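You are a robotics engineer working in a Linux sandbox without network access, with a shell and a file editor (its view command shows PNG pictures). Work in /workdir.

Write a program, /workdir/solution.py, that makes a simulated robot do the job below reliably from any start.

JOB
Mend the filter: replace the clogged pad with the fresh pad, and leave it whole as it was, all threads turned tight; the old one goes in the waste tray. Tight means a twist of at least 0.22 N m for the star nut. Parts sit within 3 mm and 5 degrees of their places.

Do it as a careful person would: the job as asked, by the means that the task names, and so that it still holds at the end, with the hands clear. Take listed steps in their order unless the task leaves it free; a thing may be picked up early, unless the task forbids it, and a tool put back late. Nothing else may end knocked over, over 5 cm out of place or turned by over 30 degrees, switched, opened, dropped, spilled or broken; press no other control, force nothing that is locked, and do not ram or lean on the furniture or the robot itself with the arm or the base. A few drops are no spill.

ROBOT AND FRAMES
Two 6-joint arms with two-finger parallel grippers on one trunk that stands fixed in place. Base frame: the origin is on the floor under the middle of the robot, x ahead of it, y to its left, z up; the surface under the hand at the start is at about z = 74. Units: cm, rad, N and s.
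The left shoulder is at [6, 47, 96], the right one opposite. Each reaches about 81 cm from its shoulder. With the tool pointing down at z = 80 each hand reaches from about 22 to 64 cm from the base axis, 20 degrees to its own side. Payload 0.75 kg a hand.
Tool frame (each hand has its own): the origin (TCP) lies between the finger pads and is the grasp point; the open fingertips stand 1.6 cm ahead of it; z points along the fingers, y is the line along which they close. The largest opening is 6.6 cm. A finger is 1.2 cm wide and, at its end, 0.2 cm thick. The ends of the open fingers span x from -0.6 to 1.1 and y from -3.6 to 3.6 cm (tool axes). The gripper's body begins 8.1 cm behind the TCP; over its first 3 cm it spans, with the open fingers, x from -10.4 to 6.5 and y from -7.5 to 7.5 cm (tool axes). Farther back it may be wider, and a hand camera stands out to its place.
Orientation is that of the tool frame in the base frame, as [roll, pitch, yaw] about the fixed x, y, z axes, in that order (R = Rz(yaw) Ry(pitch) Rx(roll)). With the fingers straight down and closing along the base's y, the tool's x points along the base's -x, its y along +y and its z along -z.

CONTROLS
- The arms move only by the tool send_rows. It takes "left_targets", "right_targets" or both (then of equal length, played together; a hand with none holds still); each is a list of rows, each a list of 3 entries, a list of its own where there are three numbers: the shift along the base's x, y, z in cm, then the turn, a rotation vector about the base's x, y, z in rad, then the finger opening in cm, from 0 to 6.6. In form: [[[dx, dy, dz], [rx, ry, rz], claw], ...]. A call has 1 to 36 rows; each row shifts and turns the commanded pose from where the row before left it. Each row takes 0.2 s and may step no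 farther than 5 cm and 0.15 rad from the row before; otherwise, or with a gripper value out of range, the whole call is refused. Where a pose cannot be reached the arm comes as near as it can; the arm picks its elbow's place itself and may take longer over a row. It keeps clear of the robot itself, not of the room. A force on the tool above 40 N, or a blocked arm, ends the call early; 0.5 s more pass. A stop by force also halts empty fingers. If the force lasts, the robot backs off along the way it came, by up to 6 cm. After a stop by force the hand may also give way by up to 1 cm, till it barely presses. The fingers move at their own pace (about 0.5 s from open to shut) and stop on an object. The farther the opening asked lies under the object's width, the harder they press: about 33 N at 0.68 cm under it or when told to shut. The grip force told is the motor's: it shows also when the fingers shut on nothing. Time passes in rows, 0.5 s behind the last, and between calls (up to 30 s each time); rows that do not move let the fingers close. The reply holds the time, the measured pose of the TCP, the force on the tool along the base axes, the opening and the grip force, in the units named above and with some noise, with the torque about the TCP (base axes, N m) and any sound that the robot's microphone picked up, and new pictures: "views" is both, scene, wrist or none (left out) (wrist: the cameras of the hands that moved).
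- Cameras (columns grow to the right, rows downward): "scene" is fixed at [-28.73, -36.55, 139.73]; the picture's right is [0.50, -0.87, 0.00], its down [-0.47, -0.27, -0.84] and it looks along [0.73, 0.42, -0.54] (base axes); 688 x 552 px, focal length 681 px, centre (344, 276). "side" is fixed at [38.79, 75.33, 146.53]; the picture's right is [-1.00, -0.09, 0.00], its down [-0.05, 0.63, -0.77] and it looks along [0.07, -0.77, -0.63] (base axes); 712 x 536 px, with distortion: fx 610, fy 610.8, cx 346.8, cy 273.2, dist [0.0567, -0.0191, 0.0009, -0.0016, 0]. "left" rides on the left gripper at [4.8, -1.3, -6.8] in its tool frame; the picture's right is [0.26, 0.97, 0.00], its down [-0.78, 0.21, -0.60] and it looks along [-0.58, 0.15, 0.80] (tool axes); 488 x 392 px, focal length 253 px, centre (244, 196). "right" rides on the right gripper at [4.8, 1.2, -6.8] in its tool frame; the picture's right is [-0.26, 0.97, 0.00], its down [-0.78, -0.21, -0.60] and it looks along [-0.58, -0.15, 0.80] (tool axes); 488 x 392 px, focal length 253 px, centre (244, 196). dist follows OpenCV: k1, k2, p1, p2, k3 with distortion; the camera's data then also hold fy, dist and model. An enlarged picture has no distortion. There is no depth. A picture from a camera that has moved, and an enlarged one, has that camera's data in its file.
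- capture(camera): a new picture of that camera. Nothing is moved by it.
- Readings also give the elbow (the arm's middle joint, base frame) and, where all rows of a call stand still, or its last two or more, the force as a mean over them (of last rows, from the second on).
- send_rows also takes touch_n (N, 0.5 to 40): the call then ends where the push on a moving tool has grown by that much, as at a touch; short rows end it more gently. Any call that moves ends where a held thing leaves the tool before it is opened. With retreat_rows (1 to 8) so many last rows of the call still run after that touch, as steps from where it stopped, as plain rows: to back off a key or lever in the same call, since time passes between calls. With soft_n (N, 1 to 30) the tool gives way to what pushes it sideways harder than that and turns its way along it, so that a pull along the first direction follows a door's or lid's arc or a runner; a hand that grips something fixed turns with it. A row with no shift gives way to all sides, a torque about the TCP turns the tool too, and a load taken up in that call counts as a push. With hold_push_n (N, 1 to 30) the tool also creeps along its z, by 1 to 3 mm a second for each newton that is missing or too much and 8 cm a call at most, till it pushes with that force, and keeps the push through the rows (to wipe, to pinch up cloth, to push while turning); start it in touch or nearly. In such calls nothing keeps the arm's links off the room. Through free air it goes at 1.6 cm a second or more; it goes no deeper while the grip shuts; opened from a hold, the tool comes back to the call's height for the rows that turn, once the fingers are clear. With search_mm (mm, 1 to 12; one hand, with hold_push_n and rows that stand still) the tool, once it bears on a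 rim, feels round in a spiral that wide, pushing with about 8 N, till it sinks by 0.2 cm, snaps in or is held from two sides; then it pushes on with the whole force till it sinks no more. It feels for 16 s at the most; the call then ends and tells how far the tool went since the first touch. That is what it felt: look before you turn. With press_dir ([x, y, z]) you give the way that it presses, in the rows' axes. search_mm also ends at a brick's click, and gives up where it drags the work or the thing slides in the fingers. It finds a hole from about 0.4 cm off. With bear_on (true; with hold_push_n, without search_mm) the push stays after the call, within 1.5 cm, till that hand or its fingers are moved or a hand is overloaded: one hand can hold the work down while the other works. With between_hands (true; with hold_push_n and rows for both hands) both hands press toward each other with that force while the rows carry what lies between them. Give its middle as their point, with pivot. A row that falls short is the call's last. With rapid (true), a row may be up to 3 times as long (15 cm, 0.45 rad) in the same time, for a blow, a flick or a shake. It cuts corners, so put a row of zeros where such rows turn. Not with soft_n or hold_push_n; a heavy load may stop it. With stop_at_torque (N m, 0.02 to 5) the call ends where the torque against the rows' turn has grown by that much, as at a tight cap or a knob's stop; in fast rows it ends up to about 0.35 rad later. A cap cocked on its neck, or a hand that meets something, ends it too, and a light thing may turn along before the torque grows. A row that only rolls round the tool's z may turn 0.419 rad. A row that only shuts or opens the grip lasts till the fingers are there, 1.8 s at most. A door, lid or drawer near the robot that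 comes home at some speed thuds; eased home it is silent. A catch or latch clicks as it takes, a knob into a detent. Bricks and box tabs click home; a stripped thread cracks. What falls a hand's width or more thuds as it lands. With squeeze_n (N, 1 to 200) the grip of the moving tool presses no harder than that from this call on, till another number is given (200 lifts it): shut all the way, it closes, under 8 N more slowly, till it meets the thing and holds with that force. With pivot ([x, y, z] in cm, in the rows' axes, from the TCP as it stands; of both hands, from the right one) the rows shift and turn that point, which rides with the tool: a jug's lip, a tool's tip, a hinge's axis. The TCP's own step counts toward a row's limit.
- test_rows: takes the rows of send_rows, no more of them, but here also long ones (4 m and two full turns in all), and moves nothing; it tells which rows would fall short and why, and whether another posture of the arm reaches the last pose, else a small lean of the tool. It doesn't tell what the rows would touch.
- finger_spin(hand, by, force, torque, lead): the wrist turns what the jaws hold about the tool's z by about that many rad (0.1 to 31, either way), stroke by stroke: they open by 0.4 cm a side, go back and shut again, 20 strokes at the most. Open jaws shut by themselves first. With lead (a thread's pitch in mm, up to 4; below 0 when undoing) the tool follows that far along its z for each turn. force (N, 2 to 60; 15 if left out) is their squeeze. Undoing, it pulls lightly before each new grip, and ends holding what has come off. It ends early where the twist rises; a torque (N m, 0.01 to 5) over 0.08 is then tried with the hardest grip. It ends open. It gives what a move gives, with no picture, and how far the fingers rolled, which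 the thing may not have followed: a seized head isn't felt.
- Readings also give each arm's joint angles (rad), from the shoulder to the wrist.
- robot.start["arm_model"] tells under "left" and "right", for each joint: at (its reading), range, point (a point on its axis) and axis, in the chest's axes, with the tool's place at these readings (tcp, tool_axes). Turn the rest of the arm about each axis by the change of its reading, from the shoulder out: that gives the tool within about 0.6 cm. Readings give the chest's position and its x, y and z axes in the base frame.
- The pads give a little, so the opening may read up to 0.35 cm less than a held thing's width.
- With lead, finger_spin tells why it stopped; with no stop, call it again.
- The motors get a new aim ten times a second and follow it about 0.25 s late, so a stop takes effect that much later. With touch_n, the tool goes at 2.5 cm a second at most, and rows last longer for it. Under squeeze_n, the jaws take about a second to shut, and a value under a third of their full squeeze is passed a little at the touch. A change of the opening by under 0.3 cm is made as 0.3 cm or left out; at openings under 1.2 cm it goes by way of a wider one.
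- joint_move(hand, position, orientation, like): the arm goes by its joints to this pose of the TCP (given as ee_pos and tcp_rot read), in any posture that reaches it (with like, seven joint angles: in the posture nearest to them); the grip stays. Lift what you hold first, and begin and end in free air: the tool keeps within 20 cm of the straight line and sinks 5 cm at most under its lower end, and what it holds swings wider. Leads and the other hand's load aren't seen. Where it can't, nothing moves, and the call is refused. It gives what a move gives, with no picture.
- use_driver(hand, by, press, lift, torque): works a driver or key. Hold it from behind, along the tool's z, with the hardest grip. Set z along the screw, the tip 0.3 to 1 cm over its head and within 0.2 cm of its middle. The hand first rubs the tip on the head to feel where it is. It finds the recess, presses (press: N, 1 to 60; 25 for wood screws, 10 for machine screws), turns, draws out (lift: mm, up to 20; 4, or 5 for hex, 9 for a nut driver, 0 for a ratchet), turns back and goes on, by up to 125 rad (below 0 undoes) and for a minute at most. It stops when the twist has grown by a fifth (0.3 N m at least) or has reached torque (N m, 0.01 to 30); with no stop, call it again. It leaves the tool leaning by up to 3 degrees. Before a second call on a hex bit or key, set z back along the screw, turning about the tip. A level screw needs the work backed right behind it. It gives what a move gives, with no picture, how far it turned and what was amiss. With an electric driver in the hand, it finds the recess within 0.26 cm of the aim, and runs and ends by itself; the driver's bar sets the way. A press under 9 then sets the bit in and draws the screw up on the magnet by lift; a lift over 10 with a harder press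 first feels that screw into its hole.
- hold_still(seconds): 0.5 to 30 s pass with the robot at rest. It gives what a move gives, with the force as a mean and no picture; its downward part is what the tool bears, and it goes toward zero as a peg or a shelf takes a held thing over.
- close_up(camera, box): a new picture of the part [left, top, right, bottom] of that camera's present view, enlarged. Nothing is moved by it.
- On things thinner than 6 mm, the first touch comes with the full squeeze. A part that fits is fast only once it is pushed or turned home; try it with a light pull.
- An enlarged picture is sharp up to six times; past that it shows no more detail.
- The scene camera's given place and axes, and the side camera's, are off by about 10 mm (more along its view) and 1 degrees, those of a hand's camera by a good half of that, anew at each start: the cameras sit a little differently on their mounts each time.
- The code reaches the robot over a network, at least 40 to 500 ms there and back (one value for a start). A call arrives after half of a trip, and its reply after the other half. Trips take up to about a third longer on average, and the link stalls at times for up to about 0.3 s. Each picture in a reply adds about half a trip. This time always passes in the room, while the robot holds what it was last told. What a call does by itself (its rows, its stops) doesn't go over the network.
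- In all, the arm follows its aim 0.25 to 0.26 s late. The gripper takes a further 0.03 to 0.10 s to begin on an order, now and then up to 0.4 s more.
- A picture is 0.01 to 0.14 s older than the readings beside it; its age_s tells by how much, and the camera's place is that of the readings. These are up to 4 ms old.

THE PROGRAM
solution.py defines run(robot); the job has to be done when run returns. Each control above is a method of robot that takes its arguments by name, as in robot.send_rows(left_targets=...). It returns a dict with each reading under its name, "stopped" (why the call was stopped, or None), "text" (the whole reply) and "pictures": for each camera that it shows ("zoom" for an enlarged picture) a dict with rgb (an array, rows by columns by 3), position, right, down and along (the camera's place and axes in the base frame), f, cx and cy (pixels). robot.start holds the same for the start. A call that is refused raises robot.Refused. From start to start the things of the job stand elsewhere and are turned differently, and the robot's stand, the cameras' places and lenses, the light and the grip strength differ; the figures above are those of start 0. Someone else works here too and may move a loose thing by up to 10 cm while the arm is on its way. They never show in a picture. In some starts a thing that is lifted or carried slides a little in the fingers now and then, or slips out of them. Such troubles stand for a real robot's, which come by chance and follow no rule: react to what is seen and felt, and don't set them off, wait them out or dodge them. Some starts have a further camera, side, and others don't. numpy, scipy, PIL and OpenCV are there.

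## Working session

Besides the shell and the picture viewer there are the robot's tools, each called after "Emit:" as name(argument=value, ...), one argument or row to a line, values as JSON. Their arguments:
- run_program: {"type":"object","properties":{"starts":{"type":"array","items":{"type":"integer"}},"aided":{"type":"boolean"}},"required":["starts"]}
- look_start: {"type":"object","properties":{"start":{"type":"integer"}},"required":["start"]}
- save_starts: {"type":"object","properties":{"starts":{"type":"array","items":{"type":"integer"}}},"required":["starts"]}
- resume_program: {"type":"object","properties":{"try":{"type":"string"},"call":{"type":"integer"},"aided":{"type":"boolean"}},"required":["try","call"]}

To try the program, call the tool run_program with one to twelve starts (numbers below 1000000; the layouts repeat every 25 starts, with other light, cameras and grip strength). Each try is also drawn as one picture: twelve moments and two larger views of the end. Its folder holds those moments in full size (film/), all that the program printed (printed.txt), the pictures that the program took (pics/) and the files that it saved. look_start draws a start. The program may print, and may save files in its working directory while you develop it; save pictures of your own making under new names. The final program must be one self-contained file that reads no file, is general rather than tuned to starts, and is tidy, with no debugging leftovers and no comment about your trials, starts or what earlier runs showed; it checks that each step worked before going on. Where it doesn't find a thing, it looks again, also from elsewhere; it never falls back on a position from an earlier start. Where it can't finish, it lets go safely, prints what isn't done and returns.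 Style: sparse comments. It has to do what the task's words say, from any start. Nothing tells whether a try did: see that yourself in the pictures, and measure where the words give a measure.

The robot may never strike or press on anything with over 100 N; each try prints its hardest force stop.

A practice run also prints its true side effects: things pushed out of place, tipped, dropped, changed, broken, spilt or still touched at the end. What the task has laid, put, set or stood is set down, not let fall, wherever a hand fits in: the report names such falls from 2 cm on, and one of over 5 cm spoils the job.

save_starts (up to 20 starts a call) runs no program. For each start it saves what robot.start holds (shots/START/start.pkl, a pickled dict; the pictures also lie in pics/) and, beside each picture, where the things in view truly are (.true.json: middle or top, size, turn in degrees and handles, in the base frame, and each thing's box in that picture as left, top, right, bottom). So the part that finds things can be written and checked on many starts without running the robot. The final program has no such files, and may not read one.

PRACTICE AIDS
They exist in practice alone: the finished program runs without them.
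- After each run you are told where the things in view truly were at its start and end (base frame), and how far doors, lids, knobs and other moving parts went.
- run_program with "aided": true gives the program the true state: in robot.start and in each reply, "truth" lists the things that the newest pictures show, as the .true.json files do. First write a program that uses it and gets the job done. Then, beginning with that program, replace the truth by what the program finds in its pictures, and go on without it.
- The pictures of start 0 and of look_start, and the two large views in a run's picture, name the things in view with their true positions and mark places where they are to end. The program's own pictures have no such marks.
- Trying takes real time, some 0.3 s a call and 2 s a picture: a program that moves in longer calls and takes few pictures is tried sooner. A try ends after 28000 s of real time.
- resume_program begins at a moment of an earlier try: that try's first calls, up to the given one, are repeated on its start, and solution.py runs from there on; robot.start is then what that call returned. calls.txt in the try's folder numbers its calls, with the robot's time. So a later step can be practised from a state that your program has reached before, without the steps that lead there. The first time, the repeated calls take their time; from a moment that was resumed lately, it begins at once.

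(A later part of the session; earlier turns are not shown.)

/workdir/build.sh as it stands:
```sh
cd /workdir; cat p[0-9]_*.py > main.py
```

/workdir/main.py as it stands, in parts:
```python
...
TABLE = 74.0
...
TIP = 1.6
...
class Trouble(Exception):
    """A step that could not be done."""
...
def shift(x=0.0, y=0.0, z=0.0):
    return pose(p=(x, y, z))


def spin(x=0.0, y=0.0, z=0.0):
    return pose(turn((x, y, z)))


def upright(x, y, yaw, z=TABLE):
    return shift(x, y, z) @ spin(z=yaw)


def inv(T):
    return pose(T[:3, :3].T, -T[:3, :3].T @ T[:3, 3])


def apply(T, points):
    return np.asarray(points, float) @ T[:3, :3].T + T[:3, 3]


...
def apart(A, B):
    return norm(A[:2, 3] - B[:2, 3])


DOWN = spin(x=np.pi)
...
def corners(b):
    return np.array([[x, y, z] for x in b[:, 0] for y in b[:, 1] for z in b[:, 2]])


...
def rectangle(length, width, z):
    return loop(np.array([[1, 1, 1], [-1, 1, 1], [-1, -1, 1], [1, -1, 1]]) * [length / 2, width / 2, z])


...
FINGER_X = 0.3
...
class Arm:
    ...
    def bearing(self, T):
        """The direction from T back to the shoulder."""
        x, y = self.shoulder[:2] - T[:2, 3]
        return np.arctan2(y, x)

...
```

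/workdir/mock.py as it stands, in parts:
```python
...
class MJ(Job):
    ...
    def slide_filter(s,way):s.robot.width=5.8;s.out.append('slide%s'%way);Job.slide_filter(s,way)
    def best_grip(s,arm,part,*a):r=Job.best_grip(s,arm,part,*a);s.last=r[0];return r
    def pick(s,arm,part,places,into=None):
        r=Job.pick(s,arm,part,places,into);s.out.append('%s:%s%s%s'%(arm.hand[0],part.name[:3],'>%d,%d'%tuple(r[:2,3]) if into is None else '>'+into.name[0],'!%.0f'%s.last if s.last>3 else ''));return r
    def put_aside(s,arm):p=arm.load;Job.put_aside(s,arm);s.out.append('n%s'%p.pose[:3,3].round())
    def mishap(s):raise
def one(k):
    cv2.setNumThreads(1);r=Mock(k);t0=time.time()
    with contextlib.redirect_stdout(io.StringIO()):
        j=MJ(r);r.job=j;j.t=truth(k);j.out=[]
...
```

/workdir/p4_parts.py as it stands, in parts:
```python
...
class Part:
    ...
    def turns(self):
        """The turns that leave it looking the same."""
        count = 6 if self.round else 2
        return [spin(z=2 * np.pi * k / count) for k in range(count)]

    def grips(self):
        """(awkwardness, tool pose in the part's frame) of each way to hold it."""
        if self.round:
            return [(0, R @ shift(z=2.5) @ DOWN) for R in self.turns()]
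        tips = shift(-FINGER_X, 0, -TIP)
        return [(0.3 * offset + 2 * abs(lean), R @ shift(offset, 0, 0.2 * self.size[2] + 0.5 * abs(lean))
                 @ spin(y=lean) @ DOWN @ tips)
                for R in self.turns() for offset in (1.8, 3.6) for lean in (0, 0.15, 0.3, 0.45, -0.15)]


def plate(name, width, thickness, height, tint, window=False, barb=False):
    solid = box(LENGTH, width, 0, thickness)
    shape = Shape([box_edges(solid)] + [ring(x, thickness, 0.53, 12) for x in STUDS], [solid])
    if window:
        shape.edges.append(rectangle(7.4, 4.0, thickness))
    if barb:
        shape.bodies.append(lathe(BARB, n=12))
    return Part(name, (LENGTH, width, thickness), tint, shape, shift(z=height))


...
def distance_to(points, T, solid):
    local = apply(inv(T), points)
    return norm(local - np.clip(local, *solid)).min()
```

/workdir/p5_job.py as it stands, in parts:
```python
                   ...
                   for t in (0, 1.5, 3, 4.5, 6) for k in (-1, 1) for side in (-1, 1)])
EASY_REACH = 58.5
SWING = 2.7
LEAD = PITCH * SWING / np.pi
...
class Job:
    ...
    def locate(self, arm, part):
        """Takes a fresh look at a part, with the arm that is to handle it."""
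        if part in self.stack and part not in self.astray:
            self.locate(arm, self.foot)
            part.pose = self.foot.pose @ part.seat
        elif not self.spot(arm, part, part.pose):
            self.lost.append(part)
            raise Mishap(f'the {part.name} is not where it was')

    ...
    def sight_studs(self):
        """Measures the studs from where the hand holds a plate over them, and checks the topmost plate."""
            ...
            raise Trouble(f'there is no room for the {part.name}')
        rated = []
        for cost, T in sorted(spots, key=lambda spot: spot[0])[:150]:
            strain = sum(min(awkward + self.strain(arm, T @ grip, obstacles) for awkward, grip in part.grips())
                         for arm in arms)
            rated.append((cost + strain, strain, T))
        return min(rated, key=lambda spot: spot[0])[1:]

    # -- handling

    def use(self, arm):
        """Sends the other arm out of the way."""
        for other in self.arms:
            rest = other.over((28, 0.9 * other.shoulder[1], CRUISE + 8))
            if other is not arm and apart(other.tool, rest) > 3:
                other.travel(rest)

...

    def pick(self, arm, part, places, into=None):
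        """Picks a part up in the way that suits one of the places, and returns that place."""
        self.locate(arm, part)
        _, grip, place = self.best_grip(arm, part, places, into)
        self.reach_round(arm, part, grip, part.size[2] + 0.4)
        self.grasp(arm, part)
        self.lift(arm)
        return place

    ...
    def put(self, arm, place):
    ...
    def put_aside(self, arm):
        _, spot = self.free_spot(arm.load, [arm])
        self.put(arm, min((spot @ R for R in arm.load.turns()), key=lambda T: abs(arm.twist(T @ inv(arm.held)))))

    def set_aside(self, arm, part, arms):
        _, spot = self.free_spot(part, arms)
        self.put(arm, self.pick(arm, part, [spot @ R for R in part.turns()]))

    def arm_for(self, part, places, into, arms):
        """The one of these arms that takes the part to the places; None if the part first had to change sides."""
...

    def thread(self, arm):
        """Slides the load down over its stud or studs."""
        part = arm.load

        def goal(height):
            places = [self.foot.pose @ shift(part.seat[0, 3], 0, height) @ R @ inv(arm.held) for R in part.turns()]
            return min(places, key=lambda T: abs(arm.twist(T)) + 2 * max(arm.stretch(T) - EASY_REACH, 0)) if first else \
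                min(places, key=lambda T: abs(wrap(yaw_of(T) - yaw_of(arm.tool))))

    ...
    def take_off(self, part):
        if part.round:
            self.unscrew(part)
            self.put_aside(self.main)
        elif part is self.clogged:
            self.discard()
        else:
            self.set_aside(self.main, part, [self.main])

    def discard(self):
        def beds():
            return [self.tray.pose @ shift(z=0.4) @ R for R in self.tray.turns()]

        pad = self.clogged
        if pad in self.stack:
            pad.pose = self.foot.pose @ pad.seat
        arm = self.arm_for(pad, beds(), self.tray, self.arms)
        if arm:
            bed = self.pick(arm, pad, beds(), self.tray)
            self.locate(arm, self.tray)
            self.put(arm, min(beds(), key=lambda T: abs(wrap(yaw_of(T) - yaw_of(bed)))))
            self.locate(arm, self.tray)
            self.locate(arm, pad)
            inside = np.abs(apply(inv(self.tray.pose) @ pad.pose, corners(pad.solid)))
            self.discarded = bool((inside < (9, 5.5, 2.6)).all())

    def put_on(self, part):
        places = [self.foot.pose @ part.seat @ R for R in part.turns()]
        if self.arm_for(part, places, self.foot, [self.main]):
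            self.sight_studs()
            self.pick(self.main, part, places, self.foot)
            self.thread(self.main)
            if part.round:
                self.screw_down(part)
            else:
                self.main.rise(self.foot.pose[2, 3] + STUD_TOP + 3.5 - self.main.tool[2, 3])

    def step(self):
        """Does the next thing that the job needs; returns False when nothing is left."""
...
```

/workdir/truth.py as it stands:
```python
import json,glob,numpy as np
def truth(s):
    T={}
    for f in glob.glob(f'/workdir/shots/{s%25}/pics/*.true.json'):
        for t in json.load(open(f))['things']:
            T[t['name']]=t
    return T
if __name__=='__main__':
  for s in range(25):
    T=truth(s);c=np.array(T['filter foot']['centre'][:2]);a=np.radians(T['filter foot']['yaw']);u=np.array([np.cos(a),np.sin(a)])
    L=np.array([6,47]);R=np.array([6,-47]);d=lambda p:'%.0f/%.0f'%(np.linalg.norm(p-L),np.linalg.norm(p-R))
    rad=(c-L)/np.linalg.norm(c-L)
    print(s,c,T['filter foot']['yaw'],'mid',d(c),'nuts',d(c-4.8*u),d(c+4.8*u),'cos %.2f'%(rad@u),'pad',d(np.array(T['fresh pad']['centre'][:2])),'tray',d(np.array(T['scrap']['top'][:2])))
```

```bash
cd /workdir && python3 - <<'E'
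import re
s=open('p4_parts.py').read()
a=s.index('    def grips(self):');b=s.index('def plate(')
s=s[:a]+'''    def grips(self):
        """(awkwardness, tool pose in the part's frame) of each way to hold it."""
        if self.round:
            return [(0, shift(z=2.5) @ DOWN)]
        tips = DOWN @ shift(-FINGER_X, 0, -TIP)
        return [(0.15 * offset + abs(lean), shift(offset, 0, 0.2 * self.size[2] + 0.5 * abs(lean)) @ spin(y=lean) @ tips)
                for offset in (1.8, 3.6) for lean in (0, 0.15, 0.3, 0.45, -0.15)]


'''+s[b:]
open('p4_parts.py','w').write(s)
s=open('p5_job.py').read()
a=s.index('    def best_grip(');b=s.index('    # -- handling')
s=s[:a]+'''    def strains(self, arm, part, T, obstacles):
        """The strain of each grip (rows) and turn (columns) on the part at T."""
        return np.array([[awkward + self.strain(arm, T @ R @ grip, obstacles) for R in part.turns()]
                         for awkward, grip in part.grips()])

    def taking(self, arm, part):
        return self.strains(arm, part, part.pose, self.obstacles(part))

    def giving(self, arm, part, place, into):
        return self.strains(arm, part, place, self.obstacles(into, *[part] * (part not in self.stack)))

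    def best_grip(self, arm, part, place, into):
        """(strain, grip, end pose) of the easiest way for this arm to take the part to a place."""
        here, there = self.taking(arm, part), self.giving(arm, part, place, into)
        total = here.min(1) + there.min(1)
        k = total.argmin()
        first, last = (part.turns()[strains[k].argmin()] for strains in (here, there))
        return total[k], first @ part.grips()[k][1], place @ last @ inv(first)

    def free_spot(self, part, legs):
        """(strain, place) of the handiest place on the bare table for these (arm, strain of each grip) legs."""
        obstacles, arms = self.obstacles(*[part] * (part not in self.stack)), [arm for arm, _ in legs]
        outline = np.vstack([rectangle(part.size[0], part.size[1] + 2, 0)[::2, :3], (0, 0, 0)])
        spots = []
        for x, y in np.mgrid[26:51:2, -54:55:2].reshape(2, -1).T:
            stretch = {arm: arm.stretch(shift(x, y, TABLE + 2) @ DOWN) for arm in self.arms}
            if max(stretch[arm] for arm in arms) > EASY_REACH + 12:
                continue
            cost = 0.1 * apart(shift(x, y), self.foot.pose)
            cost += 0.3 * sum(max(s - 55 if arm in arms else 70 - s, 0) for arm, s in stretch.items())
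            for angle in (0,) if part.round or len(arms) == 1 else np.arange(6) * np.pi / 6:
                T = upright(x, y, arms[0].bearing(shift(x, y)) + angle)
                room = min(distance_to(apply(T, outline), P, solid) for P, solid in obstacles)
                if room > 1.5:
                    spots.append((cost + max(4 - room, 0), T))
        if not spots:
            raise Trouble(f'there is no room for the {part.name}')
        best = (np.inf,)
        for cost, T in sorted(spots, key=lambda spot: spot[0])[:400]:
            if cost + sum(np.min(other_end) for _, other_end in legs) > best[0]:
                break
            strain = sum((other_end + self.strains(arm, part, T, obstacles).min(1)).min() for arm, other_end in legs)
            best = min(best, (cost + strain, strain, T), key=lambda spot: spot[0])
        return best[1:]

'''+s[b:]
s=s.replace('''    def pick(self, arm, part, places, into=None):
        """Picks a part up in the way that suits one of the places, and returns that place."""
        self.locate(arm, part)
        _, grip, place = self.best_grip(arm, part, places, into)''','''    def pick(self, arm, part, place, into=None):
        """Picks a part up in the way that suits a place, and returns the pose it is to have there."""
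        self.locate(arm, part)
        _, grip, place = self.best_grip(arm, part, place, into)''')
s=s.replace("_, spot = self.free_spot(arm.load, [arm])","_, spot = self.free_spot(arm.load, [(arm, 0)])")
a=s.index('    def set_aside(');b=s.index('    def thread(')
s=s[:a]+'''    def arm_for(self, part, place, into, takers):
        """The one of these arms that takes the part to a place; None if it first had to be laid down on the way."""
        givers = [self.main] if part in self.stack else self.arms
        direct = {arm: self.best_grip(arm, part, place, into)[0] for arm in takers if arm in givers}
        arm = min(direct, key=direct.get)
        if direct[arm] < 4:
            return arm
        first = min(((giver, self.taking(giver, part).min(1)) for giver in givers), key=lambda leg: leg[1].min())
        last = min(((taker, self.giving(taker, part, place, into).min(1)) for taker in takers), key=lambda leg: leg[1].min())
        strain, spot = self.free_spot(part, [first, last])
        if direct[arm] < strain + 3:
            return arm
        self.put(first[0], self.pick(first[0], part, spot))

'''+s[b:]
s=s.replace('''            self.set_aside(self.main, part, [self.main])
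''','''            part.pose = self.foot.pose @ part.seat
            _, spot = self.free_spot(part, [(self.main, self.taking(self.main, part).min(1))])
            self.put(self.main, self.pick(self.main, part, spot))
''')
a=s.index('    def discard(');b=s.index('            self.thread(self.main)')
s=s[:a]+'''    def discard(self):
        pad, floor = self.clogged, shift(z=0.4)
        if pad in self.stack:
            pad.pose = self.foot.pose @ pad.seat
        arm = self.arm_for(pad, self.tray.pose @ floor, self.tray, self.arms)
        if arm:
            bed = inv(self.tray.pose) @ self.pick(arm, pad, self.tray.pose @ floor, self.tray)
            self.locate(arm, self.tray)
            self.put(arm, self.tray.pose @ bed)
            self.locate(arm, self.tray)
            self.locate(arm, pad)
            inside = np.abs(apply(inv(self.tray.pose) @ pad.pose, corners(pad.solid)))
            self.discarded = bool((inside < (9, 5.5, 2.6)).all())

    def put_on(self, part):
        if self.arm_for(part, self.foot.pose @ part.seat, self.foot, [self.main]):
            self.sight_studs()
            self.pick(self.main, part, self.foot.pose @ part.seat, self.foot)
'''+s[b:]
open('p5_job.py','w').write(s)
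m=open('mock.py').read()
m=m.replace("    def mishap(s):raise","    def mishap(s):raise\n    def step(s):\n        assert len(s.out)<24\n        return Job.step(s)")
open('mock.py','w').write(m)
E
sh build.sh; time timeout 550 python3 mock.py
```

```text
0 t716 c364 p115 6s n[50. 22. 74.] n[34. 26. 74.] l:hea>42,34 l:coa>50,44 l:fee>32,48 l:col>48,54 l:clo>30,-2 r:clo>w r:fre>30,-2
1 t710 c354 p111 5s n[42. 28. 74.] n[34. 24. 74.] l:hea>48,38 l:coa>30,36 l:fee>42,50 l:col>30,10 l:clo>30,-2 r:clo>w
2 t744 c381 p119 6s slide[-1.1  1. ] n[46. 30. 74.] n[32. 26. 74.] l:hea>34,36 l:coa>50,42 l:fee>34,50 l:col>50,54 l:clo>34,0 r:clo>w r:fre>32,0 slide[ 1.1 -1. ]
3 t697 c353 p111 5s n[48. 36. 74.] n[38. 32. 74.] l:hea>30,16 l:coa>36,42 l:fee>50,52 l:col>32,54 l:clo>32,0 r:clo>w
4 t726 c365 p115 6s n[42. 24. 74.] n[30. 22. 74.] l:hea>50,32 l:coa>32,32 l:fee>36,44 l:col>50,54 l:clo>30,-8 r:clo>w r:fre>28,-12
5 t707 c364 p115 5s n[50. 30. 74.] n[38. 36. 74.] l:hea>50,42 l:coa>32,46 l:fee>48,54 l:col>30,8 l:clo>38,-2 r:clo>w r:fre>30,-6
6 t728 c364 p115 7s n[36. 18. 74.] n[36. 28. 74.] l:hea>50,36 l:coa>34,40 l:fee>50,50 l:col>30,52 l:clo>34,0 r:clo>w r:fre>34,0
7 t738 c365 p115 6s n[48. 28. 74.] n[32. 28. 74.] l:hea>38,38 l:coa>48,48 l:fee>30,50 l:col>50,-2 l:clo>38,-4 r:clo>w r:fre>32,-4
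8 t744 c371 p115 5s slide[-1.3  0.9] n[44. 26. 74.] n[36. 18. 74.] l:hea>50,36 l:coa>32,32 l:fee>50,50 l:col>32,46 l:clo>32,4 r:clo>w slide[ 1.3 -0.9]
9 t740 c366 p115 7s n[34. 20. 74.] n[50. 18. 74.] l:hea>38,30 l:coa>50,38 l:fee>34,44 l:col>50,52 l:clo>36,-14 r:clo>w r:fre>28,-14!17
10 t761 c381 p119 7s slide[-3.4  3.9] n[48. 22. 74.] n[32. 18. 74.] l:hea>36,28 l:coa>50,34 l:fee>34,42 l:col>50,50 l:clo>28,4 r:clo>w r:fre>28,-12 slide[ 3.4 -3.9]
11 t721 c364 p115 6s n[34. 20. 74.] n[50. 28. 74.] l:hea>36,32 l:coa>48,40 l:fee>32,46 l:col>50,52 l:clo>30,2 r:clo>w r:fre>30,2
12 t685 c353 p111 5s n[50. 34. 74.] n[42. 38. 74.] l:hea>30,42 l:coa>48,48 l:fee>30,14 l:col>32,54 l:clo>32,0 r:clo>w
13 t759 c380 p119 6s slide[-3.1  3.4] n[48. 24. 74.] n[32. 18. 74.] l:hea>36,30 l:coa>50,36 l:fee>34,44 l:col>50,52 l:clo>28,8 r:clo>w r:fre>28,-2 slide[ 3.1 -3.4]
14 t328 c164 p51 2s slide[-1.8 -2.7] n[ 32. -20.  74.] n[ 40. -24.  74.] r:hea>34,-36 r:coa>38,-48 r:fee>32,18!6         ~~~~~~^^
  File "/workdir/main.py", line 1205, in work
    while self.step():
          ~~~~~~~~~^^
  File "/workdir/mock.py", line 52, in step
    return Job.step(s)
           ~~~~~~~~^^^
  File "/workdir/main.py", line 1170, in step
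    self.take_off(self.stack[-1])
    ~~~~~~~~~~~~~^^^^^^^^^^^^^^^^
  File "/workdir/main.py", line 1128, in take_off
    _, spot = self.free_spot(part, [(self.main, self.taking(self.main, part).min(1))])
              ~~~~~~~~~~~~~~^^^^^^^^^^^^^^^^^^^^^^^^^^^^^^^^^^^^^^^^^^^^^^^^^^^^^^^^^^
  File "/workdir/main.py", line 919, in free_spot
    raise Trouble(f'there is no room for the {part.name}')
main.Trouble: there is no room for the collector plate

15 t744 c365 p115 6s n[36. 24. 74.] n[44. 28. 74.] l:hea>48,38 l:coa>30,16 l:fee>30,36 l:col>46,50 l:clo>32,0 r:clo>w r:fre>32,0
16 t687 c353 p111 5s n[44. 16. 74.] n[38. 22. 74.] l:hea>50,46 l:coa>34,34 l:fee>32,48 l:col>30,16 l:clo>32,-16 r:clo>w
17 t758 c381 p119 6s slide[-2.2  2.3] n[34. 18. 74.] n[50. 24. 74.] l:hea>38,30 l:coa>50,38 l:fee>34,44 l:col>50,52 l:clo>28,2 r:clo>w r:fre>28,-2 slide[ 2.2 -2.3]
18 t698 c364 p115 6s n[50. 34. 74.] n[42. 38. 74.] l:hea>30,30 l:coa>48,48 l:fee>30,44 l:col>30,16 l:clo>34,0 r:clo>w r:fre>34,0
19 t701 c353 p111 5s n[40. 20. 74.] n[42. 30. 74.] l:hea>50,40 l:coa>32,40 l:fee>30,28 l:col>50,52 l:clo>42,-2 r:clo>w
20 t716 c365 p115 5s n[48. 22. 74.] n[40. 26. 74.] l:hea>48,34 l:coa>30,34 l:fee>42,48 l:col>28,48 l:clo>32,-2 r:clo>w r:fre>32,-2
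21 t714 c355 p111 5s n[40. 24. 74.] n[48. 28. 74.] l:hea>36,36 l:coa>50,44 l:fee>30,22 l:col>32,50 l:clo>28,4 r:clo>w!4
22 t706 c364 p115 5s n[46. 34. 74.] n[34. 28. 74.] l:hea>34,40 l:coa>32,12 l:fee>50,48 l:col>32,54 l:clo>30,-2 r:clo>w r:fre>32,-2
23 t681 c354 p111 5s n[48. 40. 74.] n[36. 16. 74.] l:hea>36,44 l:coa>50,54 l:fee>30,54 l:col>28,34 l:clo>30,4 r:clo>w l:col>f!5
24 t721 c365 p115 6s n[42. 24. 74.] n[50. 20. 74.] l:hea>32,32 l:coa>50,32 l:fee>38,46 l:col>28,54 l:clo>36,-14 r:clo>w r:fre>30,-14!10
real	1m11.482s
user	2m18.825s
sys	0m0.486s
```

```bash
cd /workdir && python3 truth.py; python3 - <<'E'
from truth import truth
for s in (2,7,9,14,21,23,24):
    t=truth(s);print(s,[(n[:5],t[n].get('centre'),t[n]['yaw']) for n in ('filter foot','fresh pad','waste tray') if n in t])
E
```

```text
0 [39.9 10. ] -62.0 mid 50/66 nuts 46/69 55/64 cos 0.97 pad 84/38 tray 88/56
1 [47.8 15.2] -138.0 mid 53/75 nuts 54/80 52/70 cos -0.19 pad 66/60 tray 70/44
2 [46.4 10.3] -78.0 mid 55/70 nuts 51/73 59/67 cos 0.81 pad 54/45 tray 76/51
3 [46.5 17.5] -54.0 mid 50/76 nuts 46/78 55/75 cos 0.95 pad 68/46 tray 80/60
4 [38.3  6.8] -97.0 mid 52/63 nuts 48/67 55/58 cos 0.70 pad 73/35 tray 81/53
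5 [40.8 18.2] -66.0 mid 45/74 nuts 41/77 50/71 cos 0.90 pad 68/42 tray 77/56
6 [49.6 16.3] -110.0 mid 53/77 nuts 52/82 55/72 cos 0.26 pad 70/40 tray 84/58
7 [39.4 13.2] -111.0 mid 48/69 nuts 46/74 50/64 cos 0.41 pad 59/44 tray 81/53
8 [52.5 13.9] -141.0 mid 57/77 nuts 59/81 56/72 cos -0.27 pad 67/49 tray 80/62
9 [36.6  5.8] -148.0 mid 51/61 nuts 52/65 51/57 cos -0.08 pad 71/31 tray 81/53
10 [45.2  2.1] -107.0 mid 60/63 nuts 57/67 62/58 cos 0.53 pad 77/41 tray 88/56
11 [45.3 11.2] -101.0 mid 53/70 nuts 51/75 56/66 cos 0.52 pad 89/41 tray 78/55
12 [43.5 19.2] -53.0 mid 47/76 nuts 42/78 51/74 cos 0.96 pad 64/63 tray 74/48
13 [46.3  3.4] -111.0 mid 59/65 nuts 57/69 62/60 cos 0.44 pad 60/45 tray 81/57
14 [37.6 -0.8] -97.0 mid 57/56 nuts 54/60 61/52 cos 0.76 pad 74/61 tray 90/49
15 [47.9 12.3] -125.0 mid 54/73 nuts 54/77 55/68 cos 0.08 pad 70/59 tray 81/41
16 [54.9 25.9] -56.0 mid 53/88 nuts 49/90 57/86 cos 0.84 pad 58/54 tray 68/64
17 [46.4  5.7] -107.0 mid 58/66 nuts 56/71 60/62 cos 0.48 pad 70/34 tray 90/49
18 [48. 20.] -28.0 mid 50/79 nuts 45/79 55/80 cos 1.00 pad 75/36 tray 81/53
19 [52.7 17.5] -94.0 mid 55/80 nuts 53/84 58/76 cos 0.47 pad 48/61 tray 80/60
20 [41.5 10.4] -23.0 mid 51/67 nuts 47/67 55/68 cos 0.92 pad 66/44 tray 81/58
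21 [44.6 11.7] -155.0 mid 52/70 nuts 54/74 51/66 cos -0.38 pad 59/51 tray 80/60
22 [46.3 15.2] -58.0 mid 51/74 nuts 47/76 56/72 cos 0.94 pad 72/41 tray 81/53
23 [45.9 26. ] -24.0 mid 45/83 nuts 40/83 50/84 cos 1.00 pad 56/62 tray 67/46
24 [37.2  6.5] -96.0 mid 51/62 nuts 48/66 55/58 cos 0.72 pad 66/36 tray 81/53
2 [('filte', [46.4, 10.3, 79.7], -78.0), ('fresh', [21.8, -4.8, 74.4], 153.0), ('waste', [47.1, -17.2, 75.4], 92.0)]
7 [('filte', [39.4, 13.2, 79.7], -111.0), ('fresh', [26.7, -8.1, 74.4], 156.0), ('waste', [52.0, -20.0, 75.4], -90.0)]
9 [('filte', [36.6, 5.8, 79.7], -148.0), ('fresh', [23.3, -21.5, 74.4], -113.0), ('waste', [52.0, -20.0, 75.4], -90.0)]
14 [('filte', [37.6, -0.8, 79.7], -97.0), ('fresh', [54.5, -9.3, 74.4], -101.0), ('waste', [52.0, -30.0, 75.4], -90.0)]
21 [('filte', [44.6, 11.7, 79.7], -155.0), ('fresh', [34.7, -4.8, 74.4], 7.0), ('waste', [57.0, -15.0, 75.4], -90.0)]
23 [('filte', [45.9, 26.0, 79.7], -24.0), ('fresh', [41.6, 4.0, 74.4], -99.0), ('waste', [36.5, -12.7, 75.4], -179.0)]
24 [('filte', [37.2, 6.5, 79.7], -96.0), ('fresh', [25.0, -16.5, 74.4], -79.0), ('waste', [52.0, -20.0, 75.4], -90.0)]
```

```bash
cd /workdir && python3 - <<'E'
s=open('p5_job.py').read()
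s=s.replace("np.mgrid[26:51:2, -54:55:2]","np.mgrid[24:55:2, -58:59:2]")
s=s.replace('''            for angle in (0,) if part.round or len(arms) == 1 else np.arange(6) * np.pi / 6:
                T = upright(x, y, arms[0].bearing(shift(x, y)) + angle)
                room = min(distance_to(apply(T, outline), P, solid) for P, solid in obstacles)
                if room > 1.5:
                    spots.append((cost + max(4 - room, 0), T))
''','''            for yaw in np.arange(0, np.pi, np.pi / (1 if part.round else 2 if len(arms) == 1 else 6)):
                T = upright(x, y, yaw)
                points = apply(T, outline)
                room = min(distance_to(points, P, solid) for P, solid in obstacles)
                if room > 1.5 and (np.abs(points[:, :2]) < WORKSPACE).all():
                    spots.append((cost + 0.6 * max(3 - room, 0), T))
''')
s=s.replace("EASY_REACH = 58.5\n","WORKSPACE = (57.0, 60.0)\nEASY_REACH = 58.5\n")
open('p5_job.py','w').write(s)
E
sh build.sh; time timeout 550 python3 mock.py
```

```text
0 t702 c364 p115 6s n[50. 18. 74.] n[46. 26. 74.] l:hea>32,28 l:coa>48,36 l:fee>32,38 l:col>48,46 l:clo>28,-2 r:clo>w r:fre>28,-2
1 t706 c354 p111 5s n[34. 20. 74.] n[48. 32. 74.] l:hea>36,30 l:coa>48,42 l:fee>32,40 l:col>48,52 l:clo>34,0 r:clo>w
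2 t740 c381 p119 6s slide[-1.1  1. ] n[46. 28. 74.] n[54. 26. 74.] l:hea>30,20 l:coa>34,34 l:fee>50,38 l:col>34,44 l:clo>34,0 r:clo>w r:fre>32,0 slide[ 1.1 -1. ]
3 t683 c353 p111 6s n[54. 30. 74.] n[30. 20. 74.] l:hea>42,36 l:coa>28,32 l:fee>46,46 l:col>30,46 l:clo>30,2 r:clo>w
4 t721 c365 p115 6s n[38. 24. 74.] n[50. 20. 74.] l:hea>28,26 l:coa>50,30 l:fee>38,40 l:col>52,8 l:clo>38,-14!4 r:clo>w r:fre>28,-12
5 t702 c364 p115 7s n[50. 28. 74.] n[54. 20. 74.] l:hea>34,36 l:coa>50,38 l:fee>34,46 l:col>50,48 l:clo>30,2 r:clo>w r:fre>30,2
6 t729 c364 p115 7s n[36. 18. 74.] n[40. 26. 74.] l:hea>50,36 l:coa>28,26 l:fee>34,40 l:col>50,46 l:clo>34,0 r:clo>w r:fre>34,0
7 t732 c365 p115 6s n[54. 20. 74.] n[42. 30. 74.] l:hea>28,26 l:coa>52,32 l:fee>40,40 l:col>40,50 l:clo>42,-4 r:clo>w r:fre>28,-4
8 t746 c371 p115 6s slide[-1.3  0.9] n[42. 26. 74.] n[52. 32. 74.] l:hea>32,18 l:coa>40,36 l:fee>50,46 l:col>34,46 l:clo>30,2 r:clo>w slide[ 1.3 -0.9]
9 t738 c366 p115 7s n[30. 20. 74.] n[38. 22. 74.] l:hea>50,22 l:coa>38,32 l:fee>52,34 l:col>38,42 l:clo>32,-10 r:clo>w r:fre>28,-14!17
10 t764 c381 p119 6s slide[-3.4  3.9] n[32. 18. 74.] n[42. 24. 74.] l:hea>52,24 l:coa>30,28 l:fee>42,38 l:col>28,40 l:clo>28,6 r:clo>w r:fre>28,6 slide[ 3.4 -3.9]
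11 t725 c364 p115 6s n[32. 18. 74.] n[46. 28. 74.] l:hea>32,28 l:coa>46,38 l:fee>30,38 l:col>46,48 l:clo>30,2 r:clo>w r:fre>30,2
12 t683 c353 p111 5s n[54. 28. 74.] n[46. 36. 74.] l:hea>32,36 l:coa>44,46 l:fee>28,46 l:col>28,16 l:clo>34,0 r:clo>w
13 t763 c380 p119 6s slide[-3.1  3.4] n[34. 18. 74.] n[44. 24. 74.] l:hea>32,28 l:coa>48,34 l:fee>32,38 l:col>48,44 l:clo>28,8 r:clo>w r:fre>28,2 slide[ 3.1 -3.4]
14 t675 c348 p105 5s slide[-1.8 -2.7] n[ 36. -20.  74.] n[ 28. -20.  74.] r:hea>36,-30 r:coa>36,-40 r:fee>36,-50 r:col>50,-48 r:clo>w slide[1.8 2.7]
15 t740 c364 p115 7s n[36. 18. 74.] n[48. 30. 74.] l:hea>36,28 l:coa>48,40 l:fee>32,38 l:col>48,50 l:clo>32,0 r:clo>w r:fre>32,0
16 t684 c353 p111 6s n[46. 16. 74.] n[40. 26. 74.] l:hea>46,44 l:coa>32,34 l:fee>30,22 l:col>50,54 l:clo>34,10 r:clo>w
17 t761 c381 p119 7s slide[-2.2  2.3] n[34. 18. 74.] n[44. 26. 74.] l:hea>32,28 l:coa>48,36 l:fee>32,38 l:col>48,46 l:clo>28,2 r:clo>w r:fre>28,2 slide[ 2.2 -2.3]
18 t705 c364 p115 8s n[52. 32. 74.] n[44. 36. 74.] l:hea>28,20 l:coa>32,34 l:fee>48,46 l:col>32,44 l:clo>34,0 r:clo>w r:fre>34,0
19 t704 c353 p111 7s n[52. 34. 74.] n[38. 20. 74.] l:hea>38,30 l:coa>42,40 l:fee>50,50 l:col>28,42 l:clo>30,-6 r:clo>w
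20 t708 c364 p115 6s n[46. 24. 74.] n[54. 20. 74.] l:hea>34,28 l:coa>50,34 l:fee>34,38 l:col>50,44 l:clo>32,0 r:clo>w r:fre>30,-2
21 t709 c354 p111 6s n[46. 26. 74.] n[34. 24. 74.] l:hea>36,34 l:coa>50,38 l:fee>38,44 l:col>28,14 l:clo>28,-18 r:clo>w
22 t701 c364 p115 8s n[54. 28. 74.] n[42. 32. 74.] l:hea>28,20 l:coa>30,34 l:fee>46,42 l:col>30,44 l:clo>34,0 r:clo>w r:fre>34,0
23 t679 c354 p111 6s n[50. 40. 74.] n[32. 18. 74.] l:hea>38,44 l:coa>28,30 l:fee>46,54 l:col>30,54 l:clo>30,2 r:clo>w
24 t718 c365 p115 7s n[50. 14. 74.] n[38. 24. 74.] l:hea>50,24 l:coa>28,26 l:fee>40,34 l:col>38,44 l:clo>36,-14 r:clo>w r:fre>28,-12!10
real	1m21.511s
user	2m35.747s
sys	0m0.375s
```

Emit:
run_program(
  starts=[1,2,4,5,6,9,10,14,16,19,23,24],
  aided=true,
)

```text
start 1: the program ran to its end; ended at 374 s after 281 calls; force stops 0; side effects: none; picture: runs/015_start1/film.png
truly, at the start (base frame, cm): filter foot middle [47.8, 15.2, 79.7], turned -138.0 degrees; fresh pad middle [47.3, -3.9, 74.4], turned -5.0 degrees; collector plate middle [47.8, 15.2, 79.1], turned -138.0 degrees; feed plate middle [47.8, 15.2, 80.5], turned -138.0 degrees; coarse pad middle [47.8, 15.2, 81.6], turned -138.0 degrees; head plate middle [47.8, 15.2, 83.9], turned -138.0 degrees; star nut middle [51.4, 18.4, 84.6], turned -138.0 degrees; star nut middle [44.2, 12.0, 84.6], turned -138.0 degrees; clogged pad middle [47.8, 15.2, 77.9], turned -138.0 degrees; scrap top [36.4, -15.8, 74.4], turned -1.0 degrees; waste tray middle [36.4, -15.8, 75.4], turned -1.0 degrees
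truly, at the end (base frame, cm): filter foot middle [47.3, 15.5, 79.7], turned -140.0 degrees; fresh pad middle [47.3, -3.9, 74.4], turned -5.0 degrees; collector plate middle [47.3, 15.5, 79.1], turned -140.0 degrees; feed plate middle [47.3, 15.5, 80.5], turned -140.0 degrees; coarse pad middle [47.3, 15.5, 81.6], turned -140.0 degrees; head plate middle [35.8, 30.3, 75.8], turned -180.0 degrees; star nut middle [48.0, 32.5, 75.1], turned 31.0 degrees; star nut middle [33.7, 20.1, 75.1], turned 30.0 degrees; clogged pad middle [47.3, 15.5, 77.9], turned -140.0 degrees; waste tray middle [36.4, -15.8, 75.4], turned -1.0 degrees; filter leaflet middle [78.9, 6.0, 87.3], turned -92.0 degrees
filter q0.27 n570 [ 0.3  0.5 -0.8] [ 0.26  0.08 -0.1 ]
  fit#145 c272 spot filter q0.21 n223 [0.3 0.6 3.1] [ 0.17 -1.26  0.03]
  fit#146 c272 spot filter q0.16 n270 [ 0.5 -0.  -0.8] [-0.06 -1.05 -0.04]
  fit#147 c272 spot filter q0.64 n494 [-0.2  0.2  0.1] [-0.05 -0.03  0.05]
Trying again: the filter is not where it was.
   !! c272 None []
       filter foot [47.3, 15.5, 79.7] -140.0 0
       fresh pad [47.3, -3.9, 74.4] -5.0 0
       collector plate [47.3, 15.5, 79.1] -140.0 0
       feed plate [47.3, 15.5, 80.5] -140.0 0
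       coarse pad [47.3, 15.5, 81.6] -140.0 0
       head plate [35.8, 30.3, 75.8] -180.0 0
       star nut [48.0, 32.5, 75.1] 31.0 0
       star nut [33.7, 20.1, 75.1] 30.0 0
       clogged pad [47.3, 15.5, 77.9] -140.0 0
       waste tray [36.4, -15.8, 75.4] -1.0 0
recover c273
find c273 filter
  fit#148 c275 spot filter q0.36 n474 [ 0.4  0.1 -0.6] [-0.21  0.24 -0.1 ]
  fit#149 c275 spot filter q0.21 n219 [ 0.6  0.6 -0.9] [ 0.26  0.04 -0.01]
  fit#150 c275 spot filter q0.34 n295 [-0.3  0.  -0.8] [ 0.25 -0.99 -0.04]
  fit#151 c275 spot filter q0.26 n552 [ 0.5 -0.1 -0.6] [-0.02  0.13 -0.11]
  fit#152 c275 spot filter q0.22 n220 [0.5 0.3 3.1] [ 0.23 -1.23  0.02]
  fit#153 c275 spot filter q0.15 n263 [ 0.2  0.1 -0.8] [ 0.09 -0.26 -0.01]
  fit#154 c275 spot filter q0.65 n494 [-0.4  0.2  0.1] [-0.02 -0.07 -0.11]
  fit#155 c278 spot filter q0.65 n493 [-0.  -0.2 -0.8] [-0.12  0.38 -0.1 ]
pick c278 left coarse pad [38. 40. 74.]
  fit#156 c280 spot filter q0.36 n471 [ 0.4  0.1 -0.7] [-0.43  0.23 -0.09]
  fit#157 c280 spot filter q0.21 n212 [ 0.1  0.8 -0.9] [0.25 0.02 0.04]
  fit#158 c280 spot filter q0.35 n292 [-0.2  0.  -4.6] [ 0.41 -1.28 -0.05]
  fit#159 c280 spot filter q0.25 n552 [ 0.5  0.  -0.6] [ 0.2   0.11 -0.11]
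  fit#160 c280 spot filter q0.21 n214 [0.3 0.8 3.1] [ 0.15 -1.24  0.03]
  fit#161 c280 spot filter q0.25 n211 [0.3 0.4 3. ] [-0.26 -0.41 -0.03]
  fit#162 c280 spot filter q0.64 n491 [-0.4  0.2  0. ] [-0.01 -0.06  0.03]
Trying again: the filter is not where it was.
   !! c280 None []
       filter foot [47.3, 15.5, 79.7] -140.0 0
       fresh pad [47.3, -3.9, 74.4] -5.0 0
       collector plate [47.3, 15.5, 79.1] -140.0 0
       feed plate [47.3, 15.5, 80.5] -140.0 0
       coarse pad [47.3, 15.5, 81.6] -140.0 0
       head plate [35.8, 30.3, 75.8] -180.0 0
       star nut [48.0, 32.5, 75.1] 31.0 0
       star nut [33.7, 20.1, 75.1] 30.0 0
       clogged pad [47.3, 15.5, 77.9] -140.0 0
       waste tray [36.4, -15.8, 75.4] -1.0 0

start 2: the program ran to its end; ended at 690 s after 469 calls; force stops 0; side effects: sf clogged is still touched; picture: runs/015_start2/film.png
truly, at the start (base frame, cm): filter foot middle [46.4, 10.3, 79.7], turned -78.0 degrees; fresh pad middle [21.8, -4.8, 74.4], turned 153.0 degrees; collector plate middle [46.4, 10.3, 79.1], turned -78.0 degrees; feed plate middle [46.4, 10.3, 80.5], turned -78.0 degrees; coarse pad middle [46.4, 10.3, 81.6], turned -78.0 degrees; head plate middle [46.4, 10.3, 83.9], turned -78.0 degrees; star nut middle [45.4, 15.0, 84.6], turned -78.0 degrees; star nut middle [47.5, 5.7, 84.6], turned -78.0 degrees; clogged pad middle [46.4, 10.3, 77.9], turned -78.0 degrees; scrap top [47.1, -17.2, 74.4], turned 92.0 degrees; waste tray middle [47.1, -17.2, 75.4], turned 92.0 degrees; filter leaflet middle [74.3, 18.1, 87.3], turned -102.0 degrees
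truly, at the end (base frame, cm): filter foot middle [45.6, 11.1, 79.7], turned -77.0 degrees; fresh pad middle [21.8, -4.8, 74.4], turned 153.0 degrees; collector plate middle [36.6, 44.8, 74.7], turned 1.0 degrees; feed plate middle [49.9, 40.5, 74.7], turned -90.0 degrees; coarse pad middle [36.2, 35.1, 74.4], turned 2.0 degrees; head plate middle [30.5, 20.6, 75.8], turned -89.0 degrees; star nut middle [46.2, 29.0, 75.1], turned 90.0 degrees; star nut middle [54.6, 24.9, 75.1], turned 91.0 degrees; clogged pad middle [54.3, -26.9, 89.1], turned 36.0 degrees; scrap top [47.1, -17.2, 74.4], turned 92.0 degrees; waste tray middle [47.1, -17.2, 75.4], turned 92.0 degrees
0.25 0.08]
  fit#143 c445 spot waste tray q0.07 n64 [-0.1  0.   0.7] [-0.07  0.23  0.  ]
  fit#144 c445 spot waste tray q0.24 n46 [-0.  -0.1 -0. ] [-0.15 -0.01 -0.01]
  fit#145 c445 spot waste tray q0.29 n74 [-0.1  0.1  1.6] [ 0.87 -0.02  0.06]
  fit#146 c445 spot waste tray q0.73 n34 [ 0.   0.1 -0. ] [ 0.16 -0.03 -0.02]
Trying again: the waste tray is not where it was.
   !! c445 None []
       filter foot [45.6, 11.1, 79.7] -77.0 0
       fresh pad [21.8, -4.8, 74.4] 153.0 0
       collector plate [36.6, 44.8, 74.7] 1.0 0
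       feed plate [49.9, 40.5, 74.7] -90.0 0
       coarse pad [36.2, 35.1, 74.4] 2.0 0
       head plate [30.5, 20.6, 75.8] -89.0 0
       star nut [46.2, 29.0, 75.1] 90.0 0
       star nut [54.6, 24.9, 75.1] 91.0 0
       clogged pad [54.4, -26.9, 89.1] 36.0 1
       waste tray [47.1, -17.2, 75.4] 92.0 0
recover c446
put c447 right [ 34. -18.  74.]
  fit#147 c449 held clogged pad q0.81 n99 [-0.   0.1  0. ] [ 0. -0.  0.]
find c454 waste tray
  fit#148 c456 spot waste tray q0.65 n239 [-1.3 -0.1 -0.2] [-0.11  0.04 -0.23]
discard c456
pick c456 right clogged pad [ 48.  -17.6  74.2] waste tray
  fit#149 c458 spot clogged pad q0.78 n121 [-0.  -0.3 -1.9] [-0.04  0.04 -0.12]
  fit#150 c460 clogged pad q0.85 n107 [-0.   0.2 -0.1] [0.1  0.05 0.09]
lift c464 right
  fit#151 c466 held clogged pad q0.79 n96 [0.3 0.2 0.6] [ 0.08 -0.18 -0.  ]
  fit#152 c468 held clogged pad q0.79 n96 [ 0.1  0.  -0. ] [ 0.   -0.   -0.01]
  fit#153 c468 spot waste tray q0.14 n64 [-0.2 -0.2  1.4] [0.28 0.38 0.1 ]
  fit#154 c468 spot waste tray q0.08 n71 [-0.1 -0.   1.1] [-0.    0.38  0.01]
  fit#155 c468 spot waste tray q0.28 n56 [-0.1 -0.2  0.1] [0.24 0.04 0.09]
  fit#156 c468 spot waste tray q0.06 n50 [-0.1 -0.1 -0.1] [-0.14  0.27 -0.  ]
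  fit#157 c468 spot waste tray q0.05 n90 [0.1 0.  0.4] [-0.24  0.12  0.07]
  fit#158 c468 spot waste tray q0.16 n58 [-0.1 -0.2  0.2] [0.21 0.23 0.08]
  fit#159 c468 spot waste tray q0.67 n29 [ 0.   0.2 -0. ] [ 0.18 -0.01 -0.02]
Trying again: the waste tray is not where it was.
   !! c468 None []
       filter foot [45.6, 11.1, 79.7] -77.0 0
       fresh pad [21.8, -4.8, 74.4] 153.0 0
       collector plate [36.6, 44.8, 74.7] 1.0 0
       feed plate [49.9, 40.5, 74.7] -90.0 0
       coarse pad [36.2, 35.1, 74.4] 2.0 0
       head plate [30.5, 20.6, 75.8] -89.0 0
       star nut [46.2, 29.0, 75.1] 90.0 0
       star nut [54.6, 24.9, 75.1] 91.0 0
       clogged pad [54.3, -26.9, 89.1] 36.0 1
       waste tray [47.1, -17.2, 75.4] 92.0 0

start 4: the program ran to its end; ended at 713 s after 413 calls; force stops 0; side effects: sf clogged is still touched; picture: runs/015_start4/film.png
truly, at the start (base frame, cm): filter foot middle [38.3, 6.8, 79.7], turned -97.0 degrees; fresh pad middle [30.0, -21.7, 74.4], turned -72.0 degrees; collector plate middle [38.3, 6.8, 79.1], turned -97.0 degrees; feed plate middle [38.3, 6.8, 80.5], turned -97.0 degrees; coarse pad middle [38.3, 6.8, 81.6], turned -97.0 degrees; head plate middle [38.3, 6.8, 83.9], turned -97.0 degrees; star nut middle [38.9, 11.6, 84.6], turned -97.0 degrees; star nut middle [37.7, 2.1, 84.6], turned -97.0 degrees; clogged pad middle [38.3, 6.8, 77.9], turned -97.0 degrees; scrap top [52.0, -20.0, 74.4], turned -90.0 degrees; waste tray middle [52.0, -20.0, 75.4], turned -90.0 degrees; filter leaflet middle [71.9, 17.0, 87.3], turned -89.0 degrees
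truly, at the end (base frame, cm): filter foot middle [38.1, 6.8, 79.7], turned -98.0 degrees; fresh pad middle [30.0, -21.7, 74.4], turned -72.0 degrees; collector plate middle [50.0, 40.4, 74.7], turned -2.0 degrees; feed plate middle [33.8, 35.3, 74.7], turned -2.0 degrees; coarse pad middle [49.9, 30.8, 74.4], turned -2.0 degrees; head plate middle [29.6, 25.5, 75.8], turned -1.0 degrees; star nut middle [41.4, 23.0, 75.1], turned 89.0 degrees; star nut middle [51.6, 16.7, 75.1], turned 85.0 degrees; clogged pad middle [58.3, -30.6, 89.4], turned 31.0 degrees; scrap top [52.0, -20.0, 74.4], turned -90.0 degrees; waste tray middle [52.0, -20.0, 75.4], turned -90.0 degrees
 c374 waste tray
  fit#127 c376 spot waste tray q0.67 n238 [-0.8 -0.2 -2.5] [-0.11  0.35 -0.31]
discard c376
pick c376 right clogged pad [ 51.7 -20.4  74.1] waste tray
  fit#128 c378 spot clogged pad q0.82 n121 [ 0.5 -0.2  1.9] [ 0.08 -0.19 -0.1 ]
  fit#129 c380 clogged pad q0.88 n102 [ 0.1 -0.1 -0. ] [0.   0.03 0.08]
lift c384 right
  fit#130 c386 held clogged pad q0.83 n89 [ 0.4 -0.3 -0. ] [0.08 0.03 0.06]
  fit#131 c388 held clogged pad q0.88 n89 [ 0.2  0.1 -0. ] [ 0.    0.   -0.01]
  fit#132 c388 spot waste tray q0.03 n64 [-0.  -0.   0.3] [0.01 0.1  0.  ]
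  fit#133 c388 spot waste tray q0.00 n0 [0. 0. 0.] [0. 0. 0.]
Trying again: the waste tray is not where it was.
   !! c388 None []
       filter foot [38.1, 6.8, 79.7] -98.0 0
       fresh pad [30.0, -21.7, 74.4] -72.0 0
       collector plate [50.0, 40.4, 74.7] -2.0 0
       feed plate [33.8, 35.3, 74.7] -2.0 0
       coarse pad [49.9, 30.8, 74.4] -2.0 0
       head plate [29.6, 25.5, 75.8] -1.0 0
       star nut [41.4, 23.0, 75.1] 89.0 0
       star nut [51.6, 16.7, 75.1] 85.0 0
       clogged pad [58.3, -30.7, 89.3] 30.0 0
       waste tray [52.0, -20.0, 75.4] -90.0 0
recover c389
put c390 right [ 38. -12.  74.]
  fit#134 c392 held clogged pad q0.84 n90 [ 0.1 -0.1  0. ] [-0.   -0.    0.01]
find c398 waste tray
  fit#135 c400 spot waste tray q0.66 n238 [-0.7 -0.1 -2.5] [-0.11  0.36 -0.29]
discard c400
pick c400 right clogged pad [ 51.7 -20.4  74.1] waste tray
  fit#136 c402 spot clogged pad q0.78 n121 [ 0.  -0.3  2.2] [ 0.03 -0.16 -0.11]
  fit#137 c404 clogged pad q0.89 n101 [ 0.1 -0.2 -0.1] [0.02 0.02 0.1 ]
lift c408 right
  fit#138 c410 held clogged pad q0.85 n92 [ 0.3 -0.3 -0.1] [ 0.12 -0.01  0.03]
  fit#139 c412 held clogged pad q0.86 n92 [ 0.2  0.1 -0. ] [-0.    0.   -0.01]
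  fit#140 c412 spot waste tray q0.04 n66 [-0.1 -0.   0.5] [-0.    0.14  0.  ]
  fit#141 c412 spot waste tray q0.02 n48 [ 0.  -0.  -0.2] [-0.   -0.11 -0.  ]
  fit#142 c412 spot waste tray q0.00 n0 [0. 0. 0.] [0. 0. 0.]
Trying again: the waste tray is not where it was.
   !! c412 None []
       filter foot [38.1, 6.8, 79.7] -98.0 0
       fresh pad [30.0, -21.7, 74.4] -72.0 0
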